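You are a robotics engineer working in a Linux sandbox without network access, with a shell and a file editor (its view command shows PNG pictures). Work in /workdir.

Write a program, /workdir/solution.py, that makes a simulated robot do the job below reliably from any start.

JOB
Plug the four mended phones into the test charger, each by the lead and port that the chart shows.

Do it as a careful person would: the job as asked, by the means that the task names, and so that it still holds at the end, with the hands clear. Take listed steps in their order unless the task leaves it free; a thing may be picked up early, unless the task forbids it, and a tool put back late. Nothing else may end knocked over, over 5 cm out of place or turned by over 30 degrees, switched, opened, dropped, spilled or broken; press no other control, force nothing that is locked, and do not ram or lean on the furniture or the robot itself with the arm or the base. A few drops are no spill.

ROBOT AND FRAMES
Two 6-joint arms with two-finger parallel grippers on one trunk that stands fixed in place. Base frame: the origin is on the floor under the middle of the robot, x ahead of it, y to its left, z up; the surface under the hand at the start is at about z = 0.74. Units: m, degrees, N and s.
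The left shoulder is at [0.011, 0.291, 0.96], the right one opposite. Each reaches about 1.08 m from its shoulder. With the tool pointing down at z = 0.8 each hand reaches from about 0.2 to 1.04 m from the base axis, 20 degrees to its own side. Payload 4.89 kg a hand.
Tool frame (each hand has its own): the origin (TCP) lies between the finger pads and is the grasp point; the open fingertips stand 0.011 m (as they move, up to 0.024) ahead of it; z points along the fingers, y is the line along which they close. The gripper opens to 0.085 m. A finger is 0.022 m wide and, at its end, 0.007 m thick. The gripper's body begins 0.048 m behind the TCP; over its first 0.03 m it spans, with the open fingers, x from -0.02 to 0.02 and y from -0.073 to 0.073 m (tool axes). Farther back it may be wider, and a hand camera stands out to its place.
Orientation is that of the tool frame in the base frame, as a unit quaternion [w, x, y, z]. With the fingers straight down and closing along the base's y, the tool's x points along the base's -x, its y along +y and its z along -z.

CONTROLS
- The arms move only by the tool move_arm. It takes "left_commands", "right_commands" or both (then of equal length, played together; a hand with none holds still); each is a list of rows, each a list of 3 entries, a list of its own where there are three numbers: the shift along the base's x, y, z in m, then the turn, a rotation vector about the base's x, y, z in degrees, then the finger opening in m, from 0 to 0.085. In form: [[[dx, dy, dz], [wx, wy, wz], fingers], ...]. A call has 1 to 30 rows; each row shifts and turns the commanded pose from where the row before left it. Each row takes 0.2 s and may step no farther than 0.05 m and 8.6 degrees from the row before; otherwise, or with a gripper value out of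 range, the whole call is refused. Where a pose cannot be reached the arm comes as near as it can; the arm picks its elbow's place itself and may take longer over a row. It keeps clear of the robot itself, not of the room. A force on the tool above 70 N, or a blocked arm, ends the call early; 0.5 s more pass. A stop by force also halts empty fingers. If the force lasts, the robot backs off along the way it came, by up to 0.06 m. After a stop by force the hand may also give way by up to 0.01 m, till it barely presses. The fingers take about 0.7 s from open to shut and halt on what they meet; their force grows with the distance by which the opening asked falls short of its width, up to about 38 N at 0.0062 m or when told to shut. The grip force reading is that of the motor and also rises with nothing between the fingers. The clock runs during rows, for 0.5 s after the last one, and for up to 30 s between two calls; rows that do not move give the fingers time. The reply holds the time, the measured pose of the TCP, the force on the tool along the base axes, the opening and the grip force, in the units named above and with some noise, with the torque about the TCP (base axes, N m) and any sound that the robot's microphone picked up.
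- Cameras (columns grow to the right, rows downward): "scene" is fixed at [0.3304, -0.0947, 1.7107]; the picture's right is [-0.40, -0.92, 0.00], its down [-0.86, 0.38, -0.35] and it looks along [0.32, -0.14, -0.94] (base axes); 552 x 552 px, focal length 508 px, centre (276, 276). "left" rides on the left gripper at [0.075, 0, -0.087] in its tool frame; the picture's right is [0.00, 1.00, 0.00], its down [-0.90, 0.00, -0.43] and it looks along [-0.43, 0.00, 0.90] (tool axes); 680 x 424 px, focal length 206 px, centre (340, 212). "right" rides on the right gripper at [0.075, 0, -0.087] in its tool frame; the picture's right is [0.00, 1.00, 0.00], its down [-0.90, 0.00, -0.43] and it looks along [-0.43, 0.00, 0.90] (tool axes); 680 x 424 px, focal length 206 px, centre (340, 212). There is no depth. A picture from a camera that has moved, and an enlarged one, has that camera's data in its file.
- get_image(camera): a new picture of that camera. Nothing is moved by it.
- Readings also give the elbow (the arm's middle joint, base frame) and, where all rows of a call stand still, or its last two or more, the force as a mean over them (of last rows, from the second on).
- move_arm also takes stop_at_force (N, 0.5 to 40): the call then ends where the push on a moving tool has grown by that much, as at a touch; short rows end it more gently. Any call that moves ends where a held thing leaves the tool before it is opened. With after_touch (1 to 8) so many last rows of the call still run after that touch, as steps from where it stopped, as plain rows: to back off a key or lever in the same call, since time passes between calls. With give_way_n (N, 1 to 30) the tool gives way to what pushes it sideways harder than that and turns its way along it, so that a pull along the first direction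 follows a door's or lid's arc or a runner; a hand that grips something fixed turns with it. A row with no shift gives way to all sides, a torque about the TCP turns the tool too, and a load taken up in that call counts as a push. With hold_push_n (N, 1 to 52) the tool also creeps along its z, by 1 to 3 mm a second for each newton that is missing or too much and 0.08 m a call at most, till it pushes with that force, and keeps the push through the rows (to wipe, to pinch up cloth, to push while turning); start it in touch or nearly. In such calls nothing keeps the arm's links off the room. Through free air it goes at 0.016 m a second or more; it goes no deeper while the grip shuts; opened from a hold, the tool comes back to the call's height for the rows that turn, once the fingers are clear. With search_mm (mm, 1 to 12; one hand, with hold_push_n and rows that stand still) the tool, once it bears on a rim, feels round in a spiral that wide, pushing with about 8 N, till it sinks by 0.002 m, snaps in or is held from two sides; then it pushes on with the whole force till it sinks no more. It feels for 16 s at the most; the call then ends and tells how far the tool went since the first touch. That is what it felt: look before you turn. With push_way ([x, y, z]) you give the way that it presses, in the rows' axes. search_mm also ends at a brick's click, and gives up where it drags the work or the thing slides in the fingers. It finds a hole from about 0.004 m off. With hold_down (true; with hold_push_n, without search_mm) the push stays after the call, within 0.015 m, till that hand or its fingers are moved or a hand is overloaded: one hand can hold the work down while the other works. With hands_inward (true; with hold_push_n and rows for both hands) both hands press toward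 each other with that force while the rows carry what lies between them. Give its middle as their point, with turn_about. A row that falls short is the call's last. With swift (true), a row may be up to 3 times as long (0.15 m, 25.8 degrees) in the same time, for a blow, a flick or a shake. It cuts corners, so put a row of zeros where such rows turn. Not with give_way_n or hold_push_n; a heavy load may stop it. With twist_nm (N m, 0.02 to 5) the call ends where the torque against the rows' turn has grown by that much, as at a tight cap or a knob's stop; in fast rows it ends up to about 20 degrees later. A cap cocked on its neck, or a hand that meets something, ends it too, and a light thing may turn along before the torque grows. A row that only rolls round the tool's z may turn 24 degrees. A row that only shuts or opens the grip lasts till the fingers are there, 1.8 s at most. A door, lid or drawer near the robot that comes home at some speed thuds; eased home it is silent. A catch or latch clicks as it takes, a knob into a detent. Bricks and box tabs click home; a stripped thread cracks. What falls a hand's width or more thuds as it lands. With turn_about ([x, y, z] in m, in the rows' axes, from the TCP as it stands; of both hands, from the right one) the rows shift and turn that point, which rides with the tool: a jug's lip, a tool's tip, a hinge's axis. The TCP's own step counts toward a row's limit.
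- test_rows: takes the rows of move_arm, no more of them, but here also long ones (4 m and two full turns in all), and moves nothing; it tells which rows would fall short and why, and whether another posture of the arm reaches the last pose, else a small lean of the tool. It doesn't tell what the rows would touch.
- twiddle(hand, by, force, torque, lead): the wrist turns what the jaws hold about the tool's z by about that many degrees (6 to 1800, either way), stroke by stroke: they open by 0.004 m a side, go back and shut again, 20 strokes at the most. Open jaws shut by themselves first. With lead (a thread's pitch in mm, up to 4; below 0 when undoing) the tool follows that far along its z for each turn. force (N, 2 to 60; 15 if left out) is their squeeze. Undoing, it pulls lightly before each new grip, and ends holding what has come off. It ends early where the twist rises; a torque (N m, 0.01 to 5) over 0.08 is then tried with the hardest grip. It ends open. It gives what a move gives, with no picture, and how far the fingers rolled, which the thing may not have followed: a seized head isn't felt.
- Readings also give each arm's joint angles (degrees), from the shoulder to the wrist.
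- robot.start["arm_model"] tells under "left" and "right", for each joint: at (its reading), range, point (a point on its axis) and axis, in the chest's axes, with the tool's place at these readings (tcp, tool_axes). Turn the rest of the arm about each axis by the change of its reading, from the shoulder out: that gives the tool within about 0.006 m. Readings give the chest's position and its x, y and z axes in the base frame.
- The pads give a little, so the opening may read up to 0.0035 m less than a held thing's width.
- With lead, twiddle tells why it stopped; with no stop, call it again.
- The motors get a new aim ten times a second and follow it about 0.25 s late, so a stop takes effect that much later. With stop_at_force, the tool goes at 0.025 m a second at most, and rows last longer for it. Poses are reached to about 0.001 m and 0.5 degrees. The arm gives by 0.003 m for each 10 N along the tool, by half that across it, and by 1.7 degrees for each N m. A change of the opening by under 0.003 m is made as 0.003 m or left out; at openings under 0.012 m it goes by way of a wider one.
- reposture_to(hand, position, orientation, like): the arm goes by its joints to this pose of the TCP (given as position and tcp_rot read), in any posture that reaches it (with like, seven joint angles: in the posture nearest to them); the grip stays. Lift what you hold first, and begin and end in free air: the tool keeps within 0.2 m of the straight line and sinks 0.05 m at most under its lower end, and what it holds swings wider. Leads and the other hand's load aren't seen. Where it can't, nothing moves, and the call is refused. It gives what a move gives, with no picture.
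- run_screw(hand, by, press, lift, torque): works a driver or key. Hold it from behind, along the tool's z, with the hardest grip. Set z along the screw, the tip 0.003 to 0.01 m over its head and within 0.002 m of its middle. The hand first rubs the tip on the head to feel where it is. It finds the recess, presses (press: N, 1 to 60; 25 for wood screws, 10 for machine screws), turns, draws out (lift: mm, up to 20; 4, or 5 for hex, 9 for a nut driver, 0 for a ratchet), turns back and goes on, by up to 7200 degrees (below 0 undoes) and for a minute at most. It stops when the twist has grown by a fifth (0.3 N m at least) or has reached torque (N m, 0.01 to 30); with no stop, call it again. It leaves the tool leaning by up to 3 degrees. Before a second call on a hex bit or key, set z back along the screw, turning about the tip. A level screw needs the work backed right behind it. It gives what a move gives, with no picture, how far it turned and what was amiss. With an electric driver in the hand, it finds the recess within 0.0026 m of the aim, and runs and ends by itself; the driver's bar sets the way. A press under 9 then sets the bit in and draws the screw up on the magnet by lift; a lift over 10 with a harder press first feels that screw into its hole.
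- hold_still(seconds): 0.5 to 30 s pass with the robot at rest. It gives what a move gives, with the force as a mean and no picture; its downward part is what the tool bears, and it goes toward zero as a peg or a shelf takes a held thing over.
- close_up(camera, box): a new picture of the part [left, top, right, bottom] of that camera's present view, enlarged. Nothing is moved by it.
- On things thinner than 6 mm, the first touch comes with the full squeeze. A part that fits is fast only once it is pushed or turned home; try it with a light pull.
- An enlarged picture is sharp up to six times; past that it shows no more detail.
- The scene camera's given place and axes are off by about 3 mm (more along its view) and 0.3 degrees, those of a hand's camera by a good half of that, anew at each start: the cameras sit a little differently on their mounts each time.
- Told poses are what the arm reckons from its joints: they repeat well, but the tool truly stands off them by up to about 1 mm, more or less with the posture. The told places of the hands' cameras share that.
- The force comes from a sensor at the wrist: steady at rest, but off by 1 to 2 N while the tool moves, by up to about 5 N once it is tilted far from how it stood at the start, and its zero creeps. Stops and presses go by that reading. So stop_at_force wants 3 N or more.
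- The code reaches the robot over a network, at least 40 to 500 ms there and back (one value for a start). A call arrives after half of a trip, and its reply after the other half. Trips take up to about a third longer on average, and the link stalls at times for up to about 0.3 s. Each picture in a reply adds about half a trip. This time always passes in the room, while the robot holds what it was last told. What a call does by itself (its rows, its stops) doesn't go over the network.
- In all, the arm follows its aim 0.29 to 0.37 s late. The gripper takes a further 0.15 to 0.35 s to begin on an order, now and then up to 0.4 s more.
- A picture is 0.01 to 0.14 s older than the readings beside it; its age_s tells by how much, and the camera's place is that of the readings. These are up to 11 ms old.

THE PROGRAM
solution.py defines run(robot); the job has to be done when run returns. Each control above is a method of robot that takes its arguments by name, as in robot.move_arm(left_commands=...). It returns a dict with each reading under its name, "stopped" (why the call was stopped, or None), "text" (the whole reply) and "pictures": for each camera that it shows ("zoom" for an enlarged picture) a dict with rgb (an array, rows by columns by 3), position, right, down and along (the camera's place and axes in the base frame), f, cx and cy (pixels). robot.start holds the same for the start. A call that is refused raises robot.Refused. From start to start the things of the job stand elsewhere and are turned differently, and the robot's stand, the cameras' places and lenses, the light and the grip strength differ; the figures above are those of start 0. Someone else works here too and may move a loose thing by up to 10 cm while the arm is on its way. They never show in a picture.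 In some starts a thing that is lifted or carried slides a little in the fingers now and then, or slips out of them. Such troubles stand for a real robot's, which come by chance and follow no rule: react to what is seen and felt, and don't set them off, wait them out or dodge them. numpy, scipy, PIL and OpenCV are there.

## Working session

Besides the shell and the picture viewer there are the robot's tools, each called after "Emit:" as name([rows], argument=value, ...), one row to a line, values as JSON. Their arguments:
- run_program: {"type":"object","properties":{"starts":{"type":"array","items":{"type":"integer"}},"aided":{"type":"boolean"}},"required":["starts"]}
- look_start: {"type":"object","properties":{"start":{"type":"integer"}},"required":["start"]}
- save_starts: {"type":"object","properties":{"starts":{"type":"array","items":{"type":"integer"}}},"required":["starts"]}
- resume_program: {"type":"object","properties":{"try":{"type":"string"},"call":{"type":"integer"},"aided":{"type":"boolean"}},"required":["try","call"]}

Start 0 reads:
time: 0.0
left_position: [0.6424, 0.0548, 1.0131]
left_tcp_rot: [0.0, -0.001, 1.0, 0.0]
left_wrist_force: [0.0, 0.0, 0.0]
left_moment: [0.0, 0.0, 0.0]
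left_width: 0.0851
left_grip_force: 0.1
left_joint angles: [20.9, 26.8, 0.0, 75.7, 102.4, 90.0, 20.9]
left_elbow: [0.2361, 0.3449, 1.3392]
right_position: [0.5034, -0.4219, 1.0806]
right_tcp_rot: [0.0, -0.001, 1.0, 0.0]
right_wrist_force: [0.0, 0.0, 0.0]
right_moment: [0.0, 0.0, 0.0]
right_width: 0.0851
right_grip_force: 0.1
right_joint angles: [-17.8, -8.8, 0.0, 107.2, 98.4, 90.0, -18.0]
right_elbow: [0.0001, -0.393, 1.38]
chest position: [-0.0001, -0.0001, 0.96]
chest axes: [[1.0, 0.0004, 0.0], [-0.0004, 1.0, 0.0], [0.0, 0.0, 1.0]]
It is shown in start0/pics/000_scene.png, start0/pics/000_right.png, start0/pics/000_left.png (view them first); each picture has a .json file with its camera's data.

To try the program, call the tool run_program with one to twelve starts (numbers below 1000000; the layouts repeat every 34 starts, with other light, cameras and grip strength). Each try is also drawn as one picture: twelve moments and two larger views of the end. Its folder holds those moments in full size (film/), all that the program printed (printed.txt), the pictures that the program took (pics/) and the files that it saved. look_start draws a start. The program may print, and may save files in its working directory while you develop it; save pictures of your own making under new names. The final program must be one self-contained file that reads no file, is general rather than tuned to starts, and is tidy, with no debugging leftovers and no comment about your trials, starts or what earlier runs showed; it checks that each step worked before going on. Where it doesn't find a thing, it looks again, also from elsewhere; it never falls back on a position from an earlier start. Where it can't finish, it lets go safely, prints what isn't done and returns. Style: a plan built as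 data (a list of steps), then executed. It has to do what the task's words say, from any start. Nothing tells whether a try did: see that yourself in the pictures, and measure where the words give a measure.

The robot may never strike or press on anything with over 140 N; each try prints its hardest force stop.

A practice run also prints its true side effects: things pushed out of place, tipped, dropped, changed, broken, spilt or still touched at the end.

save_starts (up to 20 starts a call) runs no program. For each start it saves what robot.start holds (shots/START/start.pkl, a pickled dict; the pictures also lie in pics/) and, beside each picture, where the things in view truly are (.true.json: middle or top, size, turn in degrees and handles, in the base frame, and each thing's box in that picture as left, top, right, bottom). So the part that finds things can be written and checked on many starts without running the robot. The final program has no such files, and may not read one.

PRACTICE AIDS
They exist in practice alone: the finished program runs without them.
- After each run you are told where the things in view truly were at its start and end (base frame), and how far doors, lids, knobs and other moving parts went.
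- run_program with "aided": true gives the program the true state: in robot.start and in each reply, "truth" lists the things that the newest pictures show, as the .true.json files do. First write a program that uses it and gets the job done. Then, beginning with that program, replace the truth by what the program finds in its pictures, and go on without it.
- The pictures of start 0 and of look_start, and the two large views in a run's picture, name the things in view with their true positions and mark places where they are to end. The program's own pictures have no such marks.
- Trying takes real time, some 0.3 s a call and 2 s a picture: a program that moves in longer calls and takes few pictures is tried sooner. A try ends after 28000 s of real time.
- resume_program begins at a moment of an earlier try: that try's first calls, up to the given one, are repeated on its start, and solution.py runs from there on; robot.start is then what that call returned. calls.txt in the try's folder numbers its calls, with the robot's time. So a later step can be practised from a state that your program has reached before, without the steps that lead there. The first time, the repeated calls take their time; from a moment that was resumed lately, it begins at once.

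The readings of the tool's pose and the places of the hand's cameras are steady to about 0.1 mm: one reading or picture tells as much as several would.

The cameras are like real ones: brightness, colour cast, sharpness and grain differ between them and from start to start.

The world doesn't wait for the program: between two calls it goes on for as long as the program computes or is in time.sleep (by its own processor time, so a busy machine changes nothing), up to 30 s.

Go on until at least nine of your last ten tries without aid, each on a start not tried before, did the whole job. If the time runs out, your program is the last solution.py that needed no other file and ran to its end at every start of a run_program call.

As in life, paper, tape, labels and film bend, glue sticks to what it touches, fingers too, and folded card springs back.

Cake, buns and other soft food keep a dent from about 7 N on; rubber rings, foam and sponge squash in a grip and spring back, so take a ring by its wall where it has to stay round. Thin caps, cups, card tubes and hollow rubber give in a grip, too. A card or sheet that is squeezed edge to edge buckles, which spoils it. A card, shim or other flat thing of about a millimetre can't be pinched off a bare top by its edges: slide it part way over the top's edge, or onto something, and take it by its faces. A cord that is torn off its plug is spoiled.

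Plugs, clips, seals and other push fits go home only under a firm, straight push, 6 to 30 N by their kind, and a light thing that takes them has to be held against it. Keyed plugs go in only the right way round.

```bash
cd /workdir; ls -laR . | head -50; cat start0/pics/*.json; nproc; free -g; python3 -c "import cv2, scipy, numpy, sys; print(cv2.__version__, scipy.__version__, numpy.__version__, sys.version)"; pip list 2>/dev/null
```

```text
.:
total 16
drwxr-xr-x  4 agent agent 4096 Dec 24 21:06 .
drwxr-xr-x 22 root  root  4096 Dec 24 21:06 ..
drwxr-xr-x  2 agent agent 4096 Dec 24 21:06 pics
drwxr-xr-x  3 agent agent 4096 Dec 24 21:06 start0

./pics:
total 8
drwxr-xr-x 2 agent agent 4096 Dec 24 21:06 .
drwxr-xr-x 4 agent agent 4096 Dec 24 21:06 ..

./start0:
total 12
drwxr-xr-x 3 agent agent 4096 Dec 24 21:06 .
drwxr-xr-x 4 agent agent 4096 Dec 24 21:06 ..
drwxr-xr-x 2 agent agent 4096 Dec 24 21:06 pics

./start0/pics:
total 1360
drwxr-xr-x 2 agent agent   4096 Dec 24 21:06 .
drwxr-xr-x 3 agent agent   4096 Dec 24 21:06 ..
-rw-r--r-- 1 agent agent    196 Jan  1  1970 000_left.json
-rw-r--r-- 1 agent agent 461041 Jan  1  1970 000_left.png
-rw-r--r-- 1 agent agent    196 Jan  1  1970 000_right.json
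-rw-r--r-- 1 agent agent 454437 Jan  1  1970 000_right.png
-rw-r--r-- 1 agent agent    200 Jan  1  1970 000_scene.json
-rw-r--r-- 1 agent agent 451068 Jan  1  1970 000_scene.png
{"position": [0.567, 0.0544, 1.0998], "right": [-0.0011, 1.0, -0.0009], "down": [0.9034, 0.0014, 0.4289], "along": [0.4289, -0.0003, -0.9034], "f": 206.0, "cx": 340.0, "cy": 212.0, "age_s": 0.048}{"position": [0.4282, -0.4222, 1.1683], "right": [-0.0024, 1.0, -0.002], "down": [0.9034, 0.003, 0.4288], "along": [0.4288, -0.0007, -0.9034], "f": 206.0, "cx": 340.0, "cy": 212.0, "age_s": 0.029}{"position": [0.3304, -0.0947, 1.7107], "right": [-0.4025, -0.9154, 0.0], "down": [-0.8587, 0.3776, -0.3464], "along": [0.3171, -0.1395, -0.9381], "f": 507.7, "cx": 276.0, "cy": 276.0, "age_s": 0.076}2
               total        used        free      shared  buff/cache   available
Mem:               3           0           3           0           0           3
Swap:              0           0           0
4.12.0 1.16.1 2.3.5 3.13.15 (main, Aug  5 2026, 12:25:43) [GCC 15.3.0]
```

View /workdir/start0/pics/000_scene.png

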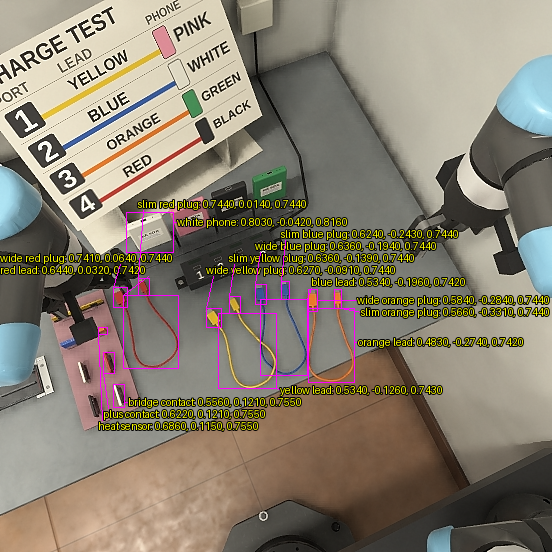

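View /workdir/start0/pics/000_right.png

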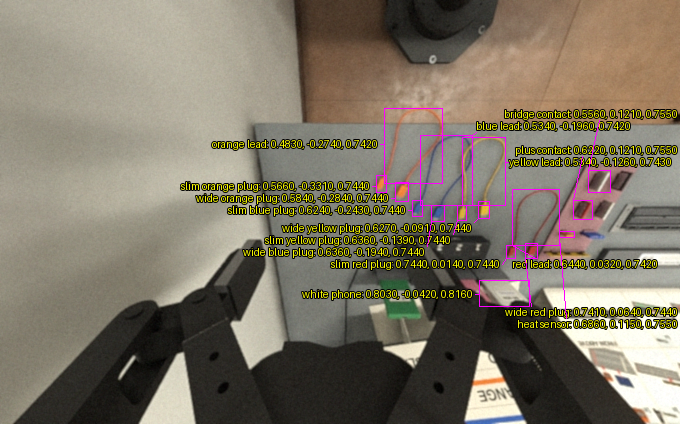

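View /workdir/start0/pics/000_left.png

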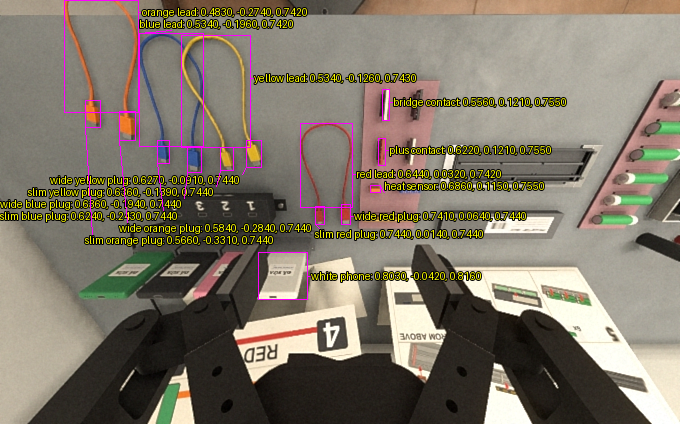

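Emit:
save_starts(starts=[0,1,2,3,4,5,6,7,8,9,10,11,12,13,14,15,16])

```text
shots/0: start.pkl, pics/000_scene.true.json, pics/000_right.true.json, pics/000_left.true.json
shots/1: start.pkl, pics/000_scene.true.json, pics/000_right.true.json, pics/000_left.true.json
shots/2: start.pkl, pics/000_scene.true.json, pics/000_right.true.json, pics/000_left.true.json
shots/3: start.pkl, pics/000_scene.true.json, pics/000_right.true.json, pics/000_left.true.json
shots/4: start.pkl, pics/000_scene.true.json, pics/000_right.true.json, pics/000_left.true.json
shots/5: start.pkl, pics/000_scene.true.json, pics/000_right.true.json, pics/000_left.true.json
shots/6: start.pkl, pics/000_scene.true.json, pics/000_right.true.json, pics/000_left.true.json
shots/7: start.pkl, pics/000_scene.true.json, pics/000_right.true.json, pics/000_left.true.json
shots/8: start.pkl, pics/000_scene.true.json, pics/000_right.true.json, pics/000_left.true.json
shots/9: start.pkl, pics/000_scene.true.json, pics/000_right.true.json, pics/000_left.true.json
shots/10: start.pkl, pics/000_scene.true.json, pics/000_right.true.json, pics/000_left.true.json
shots/11: start.pkl, pics/000_scene.true.json, pics/000_right.true.json, pics/000_left.true.json
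shots/12: start.pkl, pics/000_scene.true.json, pics/000_right.true.json, pics/000_left.true.json
shots/13: start.pkl, pics/000_scene.true.json, pics/000_right.true.json, pics/000_left.true.json
shots/14: start.pkl, pics/000_scene.true.json, pics/000_right.true.json, pics/000_left.true.json
shots/15: start.pkl, pics/000_scene.true.json, pics/000_right.true.json, pics/000_left.true.json
shots/16: start.pkl, pics/000_scene.true.json, pics/000_right.true.json, pics/000_left.true.json
```

Emit:
look_start(start=1)

```text
time: 0.0
left_position: [0.6473, 0.15, 1.0295]
left_tcp_rot: [-0.002, 0.0, 1.0, -0.001]
left_wrist_force: [0.0, 0.0, 0.0]
left_moment: [0.0, 0.0, 0.0]
left_width: 0.0853
left_grip_force: 0.0
left_joint angles: [12.7, 20.7, 0.0, 81.9, 102.5, 89.9, 12.7]
left_elbow: [0.2049, 0.38, 1.358]
right_position: [0.4193, -0.3718, 1.078]
right_tcp_rot: [0.0, 0.0, 1.0, 0.0]
right_wrist_force: [0.0, 0.0, 0.0]
right_moment: [0.0, 0.0, 0.0]
right_width: 0.0853
right_grip_force: 0.0
right_joint angles: [-14.1, -21.2, 0.0, 116.5, 95.3, 89.9, -14.0]
right_elbow: [-0.087, -0.3759, 1.356]
chest position: [-0.0001, -0.0001, 0.9602]
chest axes: [[1.0, 0.0, 0.0], [0.0, 1.0, 0.0], [0.0, 0.0, 1.0]]
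pictures: runs/002_start1/pics/000_scene.png, runs/002_start1/pics/000_right.png, runs/002_start1/pics/000_left.png
```

Emit:
save_starts(starts=[17,18,19,20,21,22,23,24,25,26,27,28,29,30,31,32,33])

```text
shots/17: start.pkl, pics/000_scene.true.json, pics/000_right.true.json, pics/000_left.true.json
shots/18: start.pkl, pics/000_scene.true.json, pics/000_right.true.json, pics/000_left.true.json
shots/19: start.pkl, pics/000_scene.true.json, pics/000_right.true.json, pics/000_left.true.json
shots/20: start.pkl, pics/000_scene.true.json, pics/000_right.true.json, pics/000_left.true.json
shots/21: start.pkl, pics/000_scene.true.json, pics/000_right.true.json, pics/000_left.true.json
shots/22: start.pkl, pics/000_scene.true.json, pics/000_right.true.json, pics/000_left.true.json
shots/23: start.pkl, pics/000_scene.true.json, pics/000_right.true.json, pics/000_left.true.json
shots/24: start.pkl, pics/000_scene.true.json, pics/000_right.true.json, pics/000_left.true.json
shots/25: start.pkl, pics/000_scene.true.json, pics/000_right.true.json, pics/000_left.true.json
shots/26: start.pkl, pics/000_scene.true.json, pics/000_right.true.json, pics/000_left.true.json
shots/27: start.pkl, pics/000_scene.true.json, pics/000_right.true.json, pics/000_left.true.json
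shots/28: start.pkl, pics/000_scene.true.json, pics/000_right.true.json, pics/000_left.true.json
shots/29: start.pkl, pics/000_scene.true.json, pics/000_right.true.json, pics/000_left.true.json
shots/30: start.pkl, pics/000_scene.true.json, pics/000_right.true.json, pics/000_left.true.json
shots/31: start.pkl, pics/000_scene.true.json, pics/000_right.true.json, pics/000_left.true.json
shots/32: start.pkl, pics/000_scene.true.json, pics/000_right.true.json, pics/000_left.true.json
shots/33: start.pkl, pics/000_scene.true.json, pics/000_right.true.json, pics/000_left.true.json
```

```bash
cd /workdir; ls -R shots/0; cat shots/0/pics/000_scene.true.json; echo; cat shots/0/pics/000_left.true.json; python3 -c "
import pickle
d=pickle.load(open('shots/0/start.pkl','rb'))
for k,v in d.items():
    if k=='pictures':
        for c,p in v.items(): print(c,{a:(b.shape if hasattr(b,'shape') and b.ndim==3 else b) for a,b in p.items()})
    else: print(k,repr(v))
"
```

```text
shots/0:
pics
start.pkl

shots/0/pics:
000_left.json
000_left.png
000_left.true.json
000_right.json
000_right.png
000_right.true.json
000_scene.json
000_scene.png
000_scene.true.json
{"time_s": 0.0, "things": [{"name": "yellow lead", "centre": [0.534, -0.126, 0.743], "corners": [[0.478, -0.101, 0.742], [0.493, -0.163, 0.746], [0.618, -0.14, 0.744], [0.607, -0.094, 0.745]], "top_z": 0.746, "box": [218, 313, 276, 388]}, {"name": "wide yellow plug", "centre": [0.627, -0.091, 0.744], "size": [0.017, 0.009, 0.043], "yaw": -80.0, "tilt": 90, "foot_top_z": [0.74, 0.749], "box": [206, 308, 221, 327]}, {"name": "slim yellow plug", "centre": [0.636, -0.139, 0.744], "size": [0.013, 0.008, 0.038], "yaw": -86.0, "tilt": 90, "foot_top_z": [0.74, 0.748], "box": [229, 296, 240, 313]}, {"name": "blue lead", "centre": [0.534, -0.196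, 0.742], "corners": [[0.48, -0.219, 0.742], [0.606, -0.239, 0.744], [0.616, -0.189, 0.744], [0.482, -0.164, 0.742]], "top_z": 0.744, "box": [260, 299, 307, 375]}, {"name": "wide blue plug", "centre": [0.636, -0.194, 0.744], "size": [0.017, 0.009, 0.043], "yaw": -104.0, "tilt": 90, "foot_top_z": [0.74, 0.749], "box": [255, 284, 266, 304]}, {"name": "slim blue plug", "centre": [0.624, -0.243, 0.744], "size": [0.013, 0.008, 0.038], "yaw": -104.0, "tilt": 90, "foot_top_z": [0.74, 0.748], "box": [281, 281, 289, 299]}, {"name": "orange lead", "centre": [0.483, -0.274, 0.742], "corners": [[0.427, -0.29, 0.741], [0.549, -0.325, 0.744], [0.564, -0.277, 0.744], [0.445, -0.228, 0.742]], "top_z": 0.744, "box": [308, 308, 354, 382]}, {"name": "wide orange plug", "centre": [0.584, -0.284, 0.744], "size": [0.017, 0.009, 0.043], "yaw": -110.0, "tilt": 90, "foot_top_z": [0.74, 0.749], "box": [308, 289, 317, 311]}, {"name": "slim orange plug", "centre": [0.566, -0.331, 0.744], "size": [0.013, 0.008, 0.038], "yaw": -110.0, "tilt": 90, "foot_top_z": [0.74, 0.748], "box": [334, 289, 341, 308]}, {"name": "red lead", "centre": [0.644, 0.032, 0.742], "corners": [[0.59, 0.06, 0.742], [0.596, -0.002, 0.742], [0.726, 0.013, 0.744], [0.72, 0.063, 0.744]], "top_z": 0.744, "box": [123, 295, 178, 368]}, {"name": "wide red plug", "centre": [0.741, 0.064, 0.744], "size": [0.017, 0.009, 0.043], "yaw": -86.0, "tilt": 90, "foot_top_z": [0.74, 0.749], "box": [113, 287, 127, 307]}, {"name": "slim red plug", "centre": [0.744, 0.014, 0.744], "size": [0.013, 0.008, 0.038], "yaw": -86.0, "tilt": 90, "foot_top_z": [0.74, 0.748], "box": [138, 278, 149, 295]}, {"name": "plus contact", "centre": [0.622, 0.121, 0.755], "size": [0.004, 0.04, 0.018], "yaw": -90.0, "tilt": 0, "foot_top_z": [0.746, 0.764], "box": [103,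 352, 114, 373]}, {"name": "heat sensor", "centre": [0.686, 0.115, 0.755], "size": [0.016, 0.006, 0.018], "yaw": -90.0, "tilt": 0, "foot_top_z": [0.746, 0.764], "box": [98, 327, 107, 334]}, {"name": "white phone", "centre": [0.803, -0.042, 0.816], "size": [0.068, 0.014, 0.14], "yaw": -90.0, "tilt": 0, "foot_top_z": [0.746, 0.886], "box": [126, 212, 173, 252]}, {"name": "bridge contact", "centre": [0.556, 0.121, 0.755], "size": [0.004, 0.04, 0.018], "yaw": -90.0, "tilt": 0, "foot_top_z": [0.746, 0.764], "box": [113, 384, 124, 407]}]}
{"time_s": 0.0, "things": [{"name": "yellow lead", "centre": [0.534, -0.126, 0.743], "corners": [[0.478, -0.101, 0.742], [0.493, -0.163, 0.746], [0.618, -0.14, 0.744], [0.607, -0.094, 0.745]], "top_z": 0.746, "box": [181, 35, 250, 147]}, {"name": "wide yellow plug", "centre": [0.627, -0.091, 0.744], "size": [0.017, 0.009, 0.043], "yaw": -80.0, "tilt": 90, "foot_top_z": [0.74, 0.749], "box": [246, 140, 261, 167]}, {"name": "slim yellow plug", "centre": [0.636, -0.139, 0.744], "size": [0.013, 0.008, 0.038], "yaw": -86.0, "tilt": 90, "foot_top_z": [0.74, 0.748], "box": [220, 147, 233, 170]}, {"name": "blue lead", "centre": [0.534, -0.196, 0.742], "corners": [[0.48, -0.219, 0.742], [0.606, -0.239, 0.744], [0.616, -0.189, 0.744], [0.482, -0.164, 0.742]], "top_z": 0.744, "box": [139, 33, 203, 146]}, {"name": "wide blue plug", "centre": [0.636, -0.194, 0.744], "size": [0.017, 0.009, 0.043], "yaw": -104.0, "tilt": 90, "foot_top_z": [0.74, 0.749], "box": [187, 146, 201, 172]}, {"name": "slim blue plug", "centre": [0.624, -0.243, 0.744], "size": [0.013, 0.008, 0.038], "yaw": -104.0, "tilt": 90, "foot_top_z": [0.74, 0.748], "box": [157, 140, 169, 163]}, {"name": "orange lead", "centre": [0.483, -0.274, 0.742], "corners": [[0.427, -0.29, 0.741], [0.549,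 -0.325, 0.744], [0.564, -0.277, 0.744], [0.445, -0.228, 0.742]], "top_z": 0.744, "box": [64, 0, 138, 112]}, {"name": "wide orange plug", "centre": [0.584, -0.284, 0.744], "size": [0.017, 0.009, 0.043], "yaw": -110.0, "tilt": 90, "foot_top_z": [0.74, 0.749], "box": [119, 111, 135, 140]}, {"name": "slim orange plug", "centre": [0.566, -0.331, 0.744], "size": [0.013, 0.008, 0.038], "yaw": -110.0, "tilt": 90, "foot_top_z": [0.74, 0.748], "box": [85, 100, 100, 127]}, {"name": "red lead", "centre": [0.644, 0.032, 0.742], "corners": [[0.59, 0.06, 0.742], [0.596, -0.002, 0.742], [0.726, 0.013, 0.744], [0.72, 0.063, 0.744]], "top_z": 0.744, "box": [300, 123, 352, 207]}, {"name": "wide red plug", "centre": [0.741, 0.064, 0.744], "size": [0.017, 0.009, 0.043], "yaw": -86.0, "tilt": 90, "foot_top_z": [0.74, 0.749], "box": [341, 204, 350, 224]}, {"name": "slim red plug", "centre": [0.744, 0.014, 0.744], "size": [0.013, 0.008, 0.038], "yaw": -86.0, "tilt": 90, "foot_top_z": [0.74, 0.748], "box": [315, 206, 324, 224]}, {"name": "plus contact", "centre": [0.622, 0.121, 0.755], "size": [0.004, 0.04, 0.018], "yaw": -90.0, "tilt": 0, "foot_top_z": [0.746, 0.764], "box": [378, 138, 385, 165]}, {"name": "heat sensor", "centre": [0.686, 0.115, 0.755], "size": [0.016, 0.006, 0.018], "yaw": -90.0, "tilt": 0, "foot_top_z": [0.746, 0.764], "box": [370, 185, 380, 192]}, {"name": "white phone", "centre": [0.803, -0.042, 0.816], "size": [0.068, 0.014, 0.14], "yaw": -90.0, "tilt": 0, "foot_top_z": [0.746, 0.886], "box": [258, 252, 307, 299]}, {"name": "bridge contact", "centre": [0.556, 0.121, 0.755], "size": [0.004, 0.04, 0.018], "yaw": -90.0, "tilt": 0, "foot_top_z": [0.746, 0.764], "box": [382, 89, 389, 120]}]}stopped None
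text 'time: 0.0\nleft_position: [0.6424, 0.0548, 1.0131]\nleft_tcp_rot: [0.0, -0.001, 1.0, 0.0]\nleft_wrist_force: [0.0, 0.0, 0.0]\nleft_moment: [0.0, 0.0, 0.0]\nleft_width: 0.0851\nleft_grip_force: 0.1\nleft_joint angles: [20.9, 26.8, 0.0, 75.7, 102.4, 90.0, 20.9]\nleft_elbow: [0.2361, 0.3449, 1.3392]\nright_position: [0.5034, -0.4219, 1.0806]\nright_tcp_rot: [0.0, -0.001, 1.0, 0.0]\nright_wrist_force: [0.0, 0.0, 0.0]\nright_moment: [0.0, 0.0, 0.0]\nright_width: 0.0851\nright_grip_force: 0.1\nright_joint angles: [-17.8, -8.8, 0.0, 107.2, 98.4, 90.0, -18.0]\nright_elbow: [0.0001, -0.393, 1.38]\nchest position: [-0.0001, -0.0001, 0.96]\nchest axes: [[1.0, 0.0004, 0.0], [-0.0004, 1.0, 0.0], [0.0, 0.0, 1.0]]'
time 0.0
left_position [0.6424, 0.0548, 1.0131]
left_tcp_rot [0.0, -0.001, 1.0, 0.0]
left_wrist_force [0.0, 0.0, 0.0]
left_moment [0.0, 0.0, 0.0]
left_width 0.0851
left_grip_force 0.1
left_joint angles [20.9, 26.8, 0.0, 75.7, 102.4, 90.0, 20.9]
left_elbow [0.2361, 0.3449, 1.3392]
right_position [0.5034, -0.4219, 1.0806]
right_tcp_rot [0.0, -0.001, 1.0, 0.0]
right_wrist_force [0.0, 0.0, 0.0]
right_moment [0.0, 0.0, 0.0]
right_width 0.0851
right_grip_force 0.1
right_joint angles [-17.8, -8.8, 0.0, 107.2, 98.4, 90.0, -18.0]
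right_elbow [0.0001, -0.393, 1.38]
chest position [-0.0001, -0.0001, 0.96]
chest axes [[1.0, 0.0004, 0.0], [-0.0004, 1.0, 0.0], [0.0, 0.0, 1.0]]
scene {'position': array([ 0.3304, -0.0947,  1.7107]), 'right': array([-0.4025, -0.9154,  0.    ]), 'down': array([-0.8587,  0.3776, -0.3464]), 'along': array([ 0.3171, -0.1395, -0.9381]), 'f': 507.7, 'cx': 276.0, 'cy': 276.0, 'age_s': 0.076, 'rgb': (552, 552, 3)}
right {'position': array([ 0.4282, -0.4222,  1.1683]), 'right': array([-0.0024,  1.    , -0.002 ]), 'down': array([0.9034, 0.003 , 0.4288]), 'along': array([ 4.288e-01, -7.000e-04, -9.034e-01]), 'f': 206.0, 'cx': 340.0, 'cy': 212.0, 'age_s': 0.029, 'rgb': (424, 680, 3)}
left {'position': array([0.567 , 0.0544, 1.0998]), 'right': array([-1.1e-03,  1.0e+00, -9.0e-04]), 'down': array([0.9034, 0.0014, 0.4289]), 'along': array([ 4.289e-01, -3.000e-04, -9.034e-01]), 'f': 206.0, 'cx': 340.0, 'cy': 212.0, 'age_s': 0.048, 'rgb': (424, 680, 3)}
arm_model {'left': {'at': [20.9, 26.78, 0.0, 75.65, 102.44, 90.0, 20.92], 'range': [[-170.0, 170.0], [-95.0, 112.0], [0.0, 0.0], [2.0, 164.0], [-66.0, 273.0], [-170.0, 170.0], [-175.0, 175.0]], 'point': [[0.06, 0.42, 0.0], [0.0108, 0.2911, 0.0], [0.0108, 0.2911, 0.0], [0.2364, 0.3452, 0.3794], [0.594, 0.2086, 0.295], [0.5487, 0.09, 0.295], [0.6422, 0.0543, 0.195]], 'axis': [[0.0, 0.0, -1.0], [0.3567, 0.9342, 0.0], [0.0, 0.0, 0.0], [0.3567, 0.9342, 0.0], [-0.3567, -0.9342, 0.0], [0.9342, -0.3567, 0.0], [0.0, 0.0, 1.0]], 'slides': [False, False, False, False, False, False, False], 'tcp': [0.6422, 0.0543, 0.053], 'tool_axes': [[-1.0, -0.0005, 0.0], [-0.0005, 1.0, 0.0], [0.0, 0.0, -1.0]]}, 'right': {'at': [-17.85, -8.82, 0.0, 107.21, 98.38, 90.05, -17.96], 'range': [[-170.0, 170.0], [-95.0, 112.0], [0.0, 0.0], [2.0, 164.0], [-66.0, 273.0], [-170.0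, 170.0], [-175.0, 175.0]], 'point': [[0.06, -0.42, 0.0], [0.1023, -0.2886, 0.0], [0.1023, -0.2886, 0.0], [0.0001, -0.3934, 0.42], [0.3693, -0.5122, 0.3628], [0.4082, -0.3913, 0.3628], [0.5033, -0.4221, 0.2628]], 'axis': [[0.0, 0.0, 1.0], [0.3065, 0.9519, 0.0], [0.0, 0.0, 0.0], [0.3065, 0.9519, 0.0], [-0.3065, -0.9519, 0.0], [-0.9519, 0.3065, 0.0001], [-0.0003, -0.0008, -1.0]], 'slides': [False, False, False, False, False, False, False], 'tcp': [0.5033, -0.4222, 0.1207], 'tool_axes': [[-1.0, -0.0019, 0.0003], [-0.0019, 1.0, -0.0008], [-0.0003, -0.0008, -1.0]]}}
```

View /workdir/runs/002_start1/pics/000_scene.png

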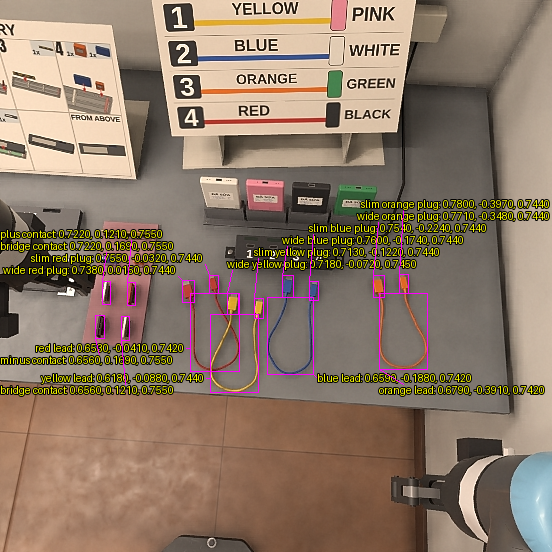

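```bash
cd /workdir; mkdir -p tmp; cat > tmp/mont.py <<'E'
import cv2, numpy as np
for cam,(nc,nr) in (('scene',(3,3)),('left',(3,4))):
  for k in range(0,34,nc*nr):
    ims=[]
    for s in range(k,k+nc*nr):
        im=cv2.imread(f'shots/{min(s,33)}/pics/000_{cam}.png')
        cv2.putText(im,str(s),(5,im.shape[0]-10),0,1,(0,255,255),2)
        ims.append(im)
    cv2.imwrite(f'tmp/m_{cam}_{k}.png',np.vstack([np.hstack(ims[r*nc:r*nc+nc]) for r in range(nr)]))
E
python3 tmp/mont.py; ls tmp
python3 - <<'E'
import json,glob
for s in range(34):
    d={}
    for f in glob.glob(f'/workdir/shots/{s}/pics/*.true.json'):
        for t in json.load(open(f))['things']: d[t['name']]=t
    print(s,[(n,t['centre'],t.get('yaw')) for n,t in d.items() if 'phone' in n or 'charg' in n or 'port' in n or 'rack' in n])
names=set()
for s in range(34):
    for f in glob.glob(f'/workdir/shots/{s}/pics/*.true.json'):
        for t in json.load(open(f))['things']: names.add(t['name'])
print(names)
E
```

```text
m_left_0.png
m_left_12.png
m_left_24.png
m_scene_0.png
m_scene_18.png
m_scene_27.png
m_scene_9.png
mont.py
0 [('white phone', [0.803, -0.042, 0.816], -90.0)]
1 []
2 []
3 [('white phone', [0.803, -0.092, 0.816], -90.0)]
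4 []
5 []
6 []
7 []
8 []
9 []
10 []
11 []
12 []
13 []
14 []
15 []
16 [('green phone', [0.903, -0.288, 0.816], -90.0)]
17 []
18 []
19 []
20 []
21 []
22 []
23 []
24 []
25 []
26 []
27 []
28 []
29 []
30 []
31 []
32 []
33 []
{'orange lead', 'slim orange plug', 'red lead', 'yellow lead', 'wide red plug', 'slim red plug', 'minus contact', 'plus contact', 'heat sensor', 'slim blue plug', 'wide yellow plug', 'bridge contact', 'connector', 'green phone', 'wide orange plug', 'wide blue plug', 'slim yellow plug', 'blue lead', 'white phone'}
```

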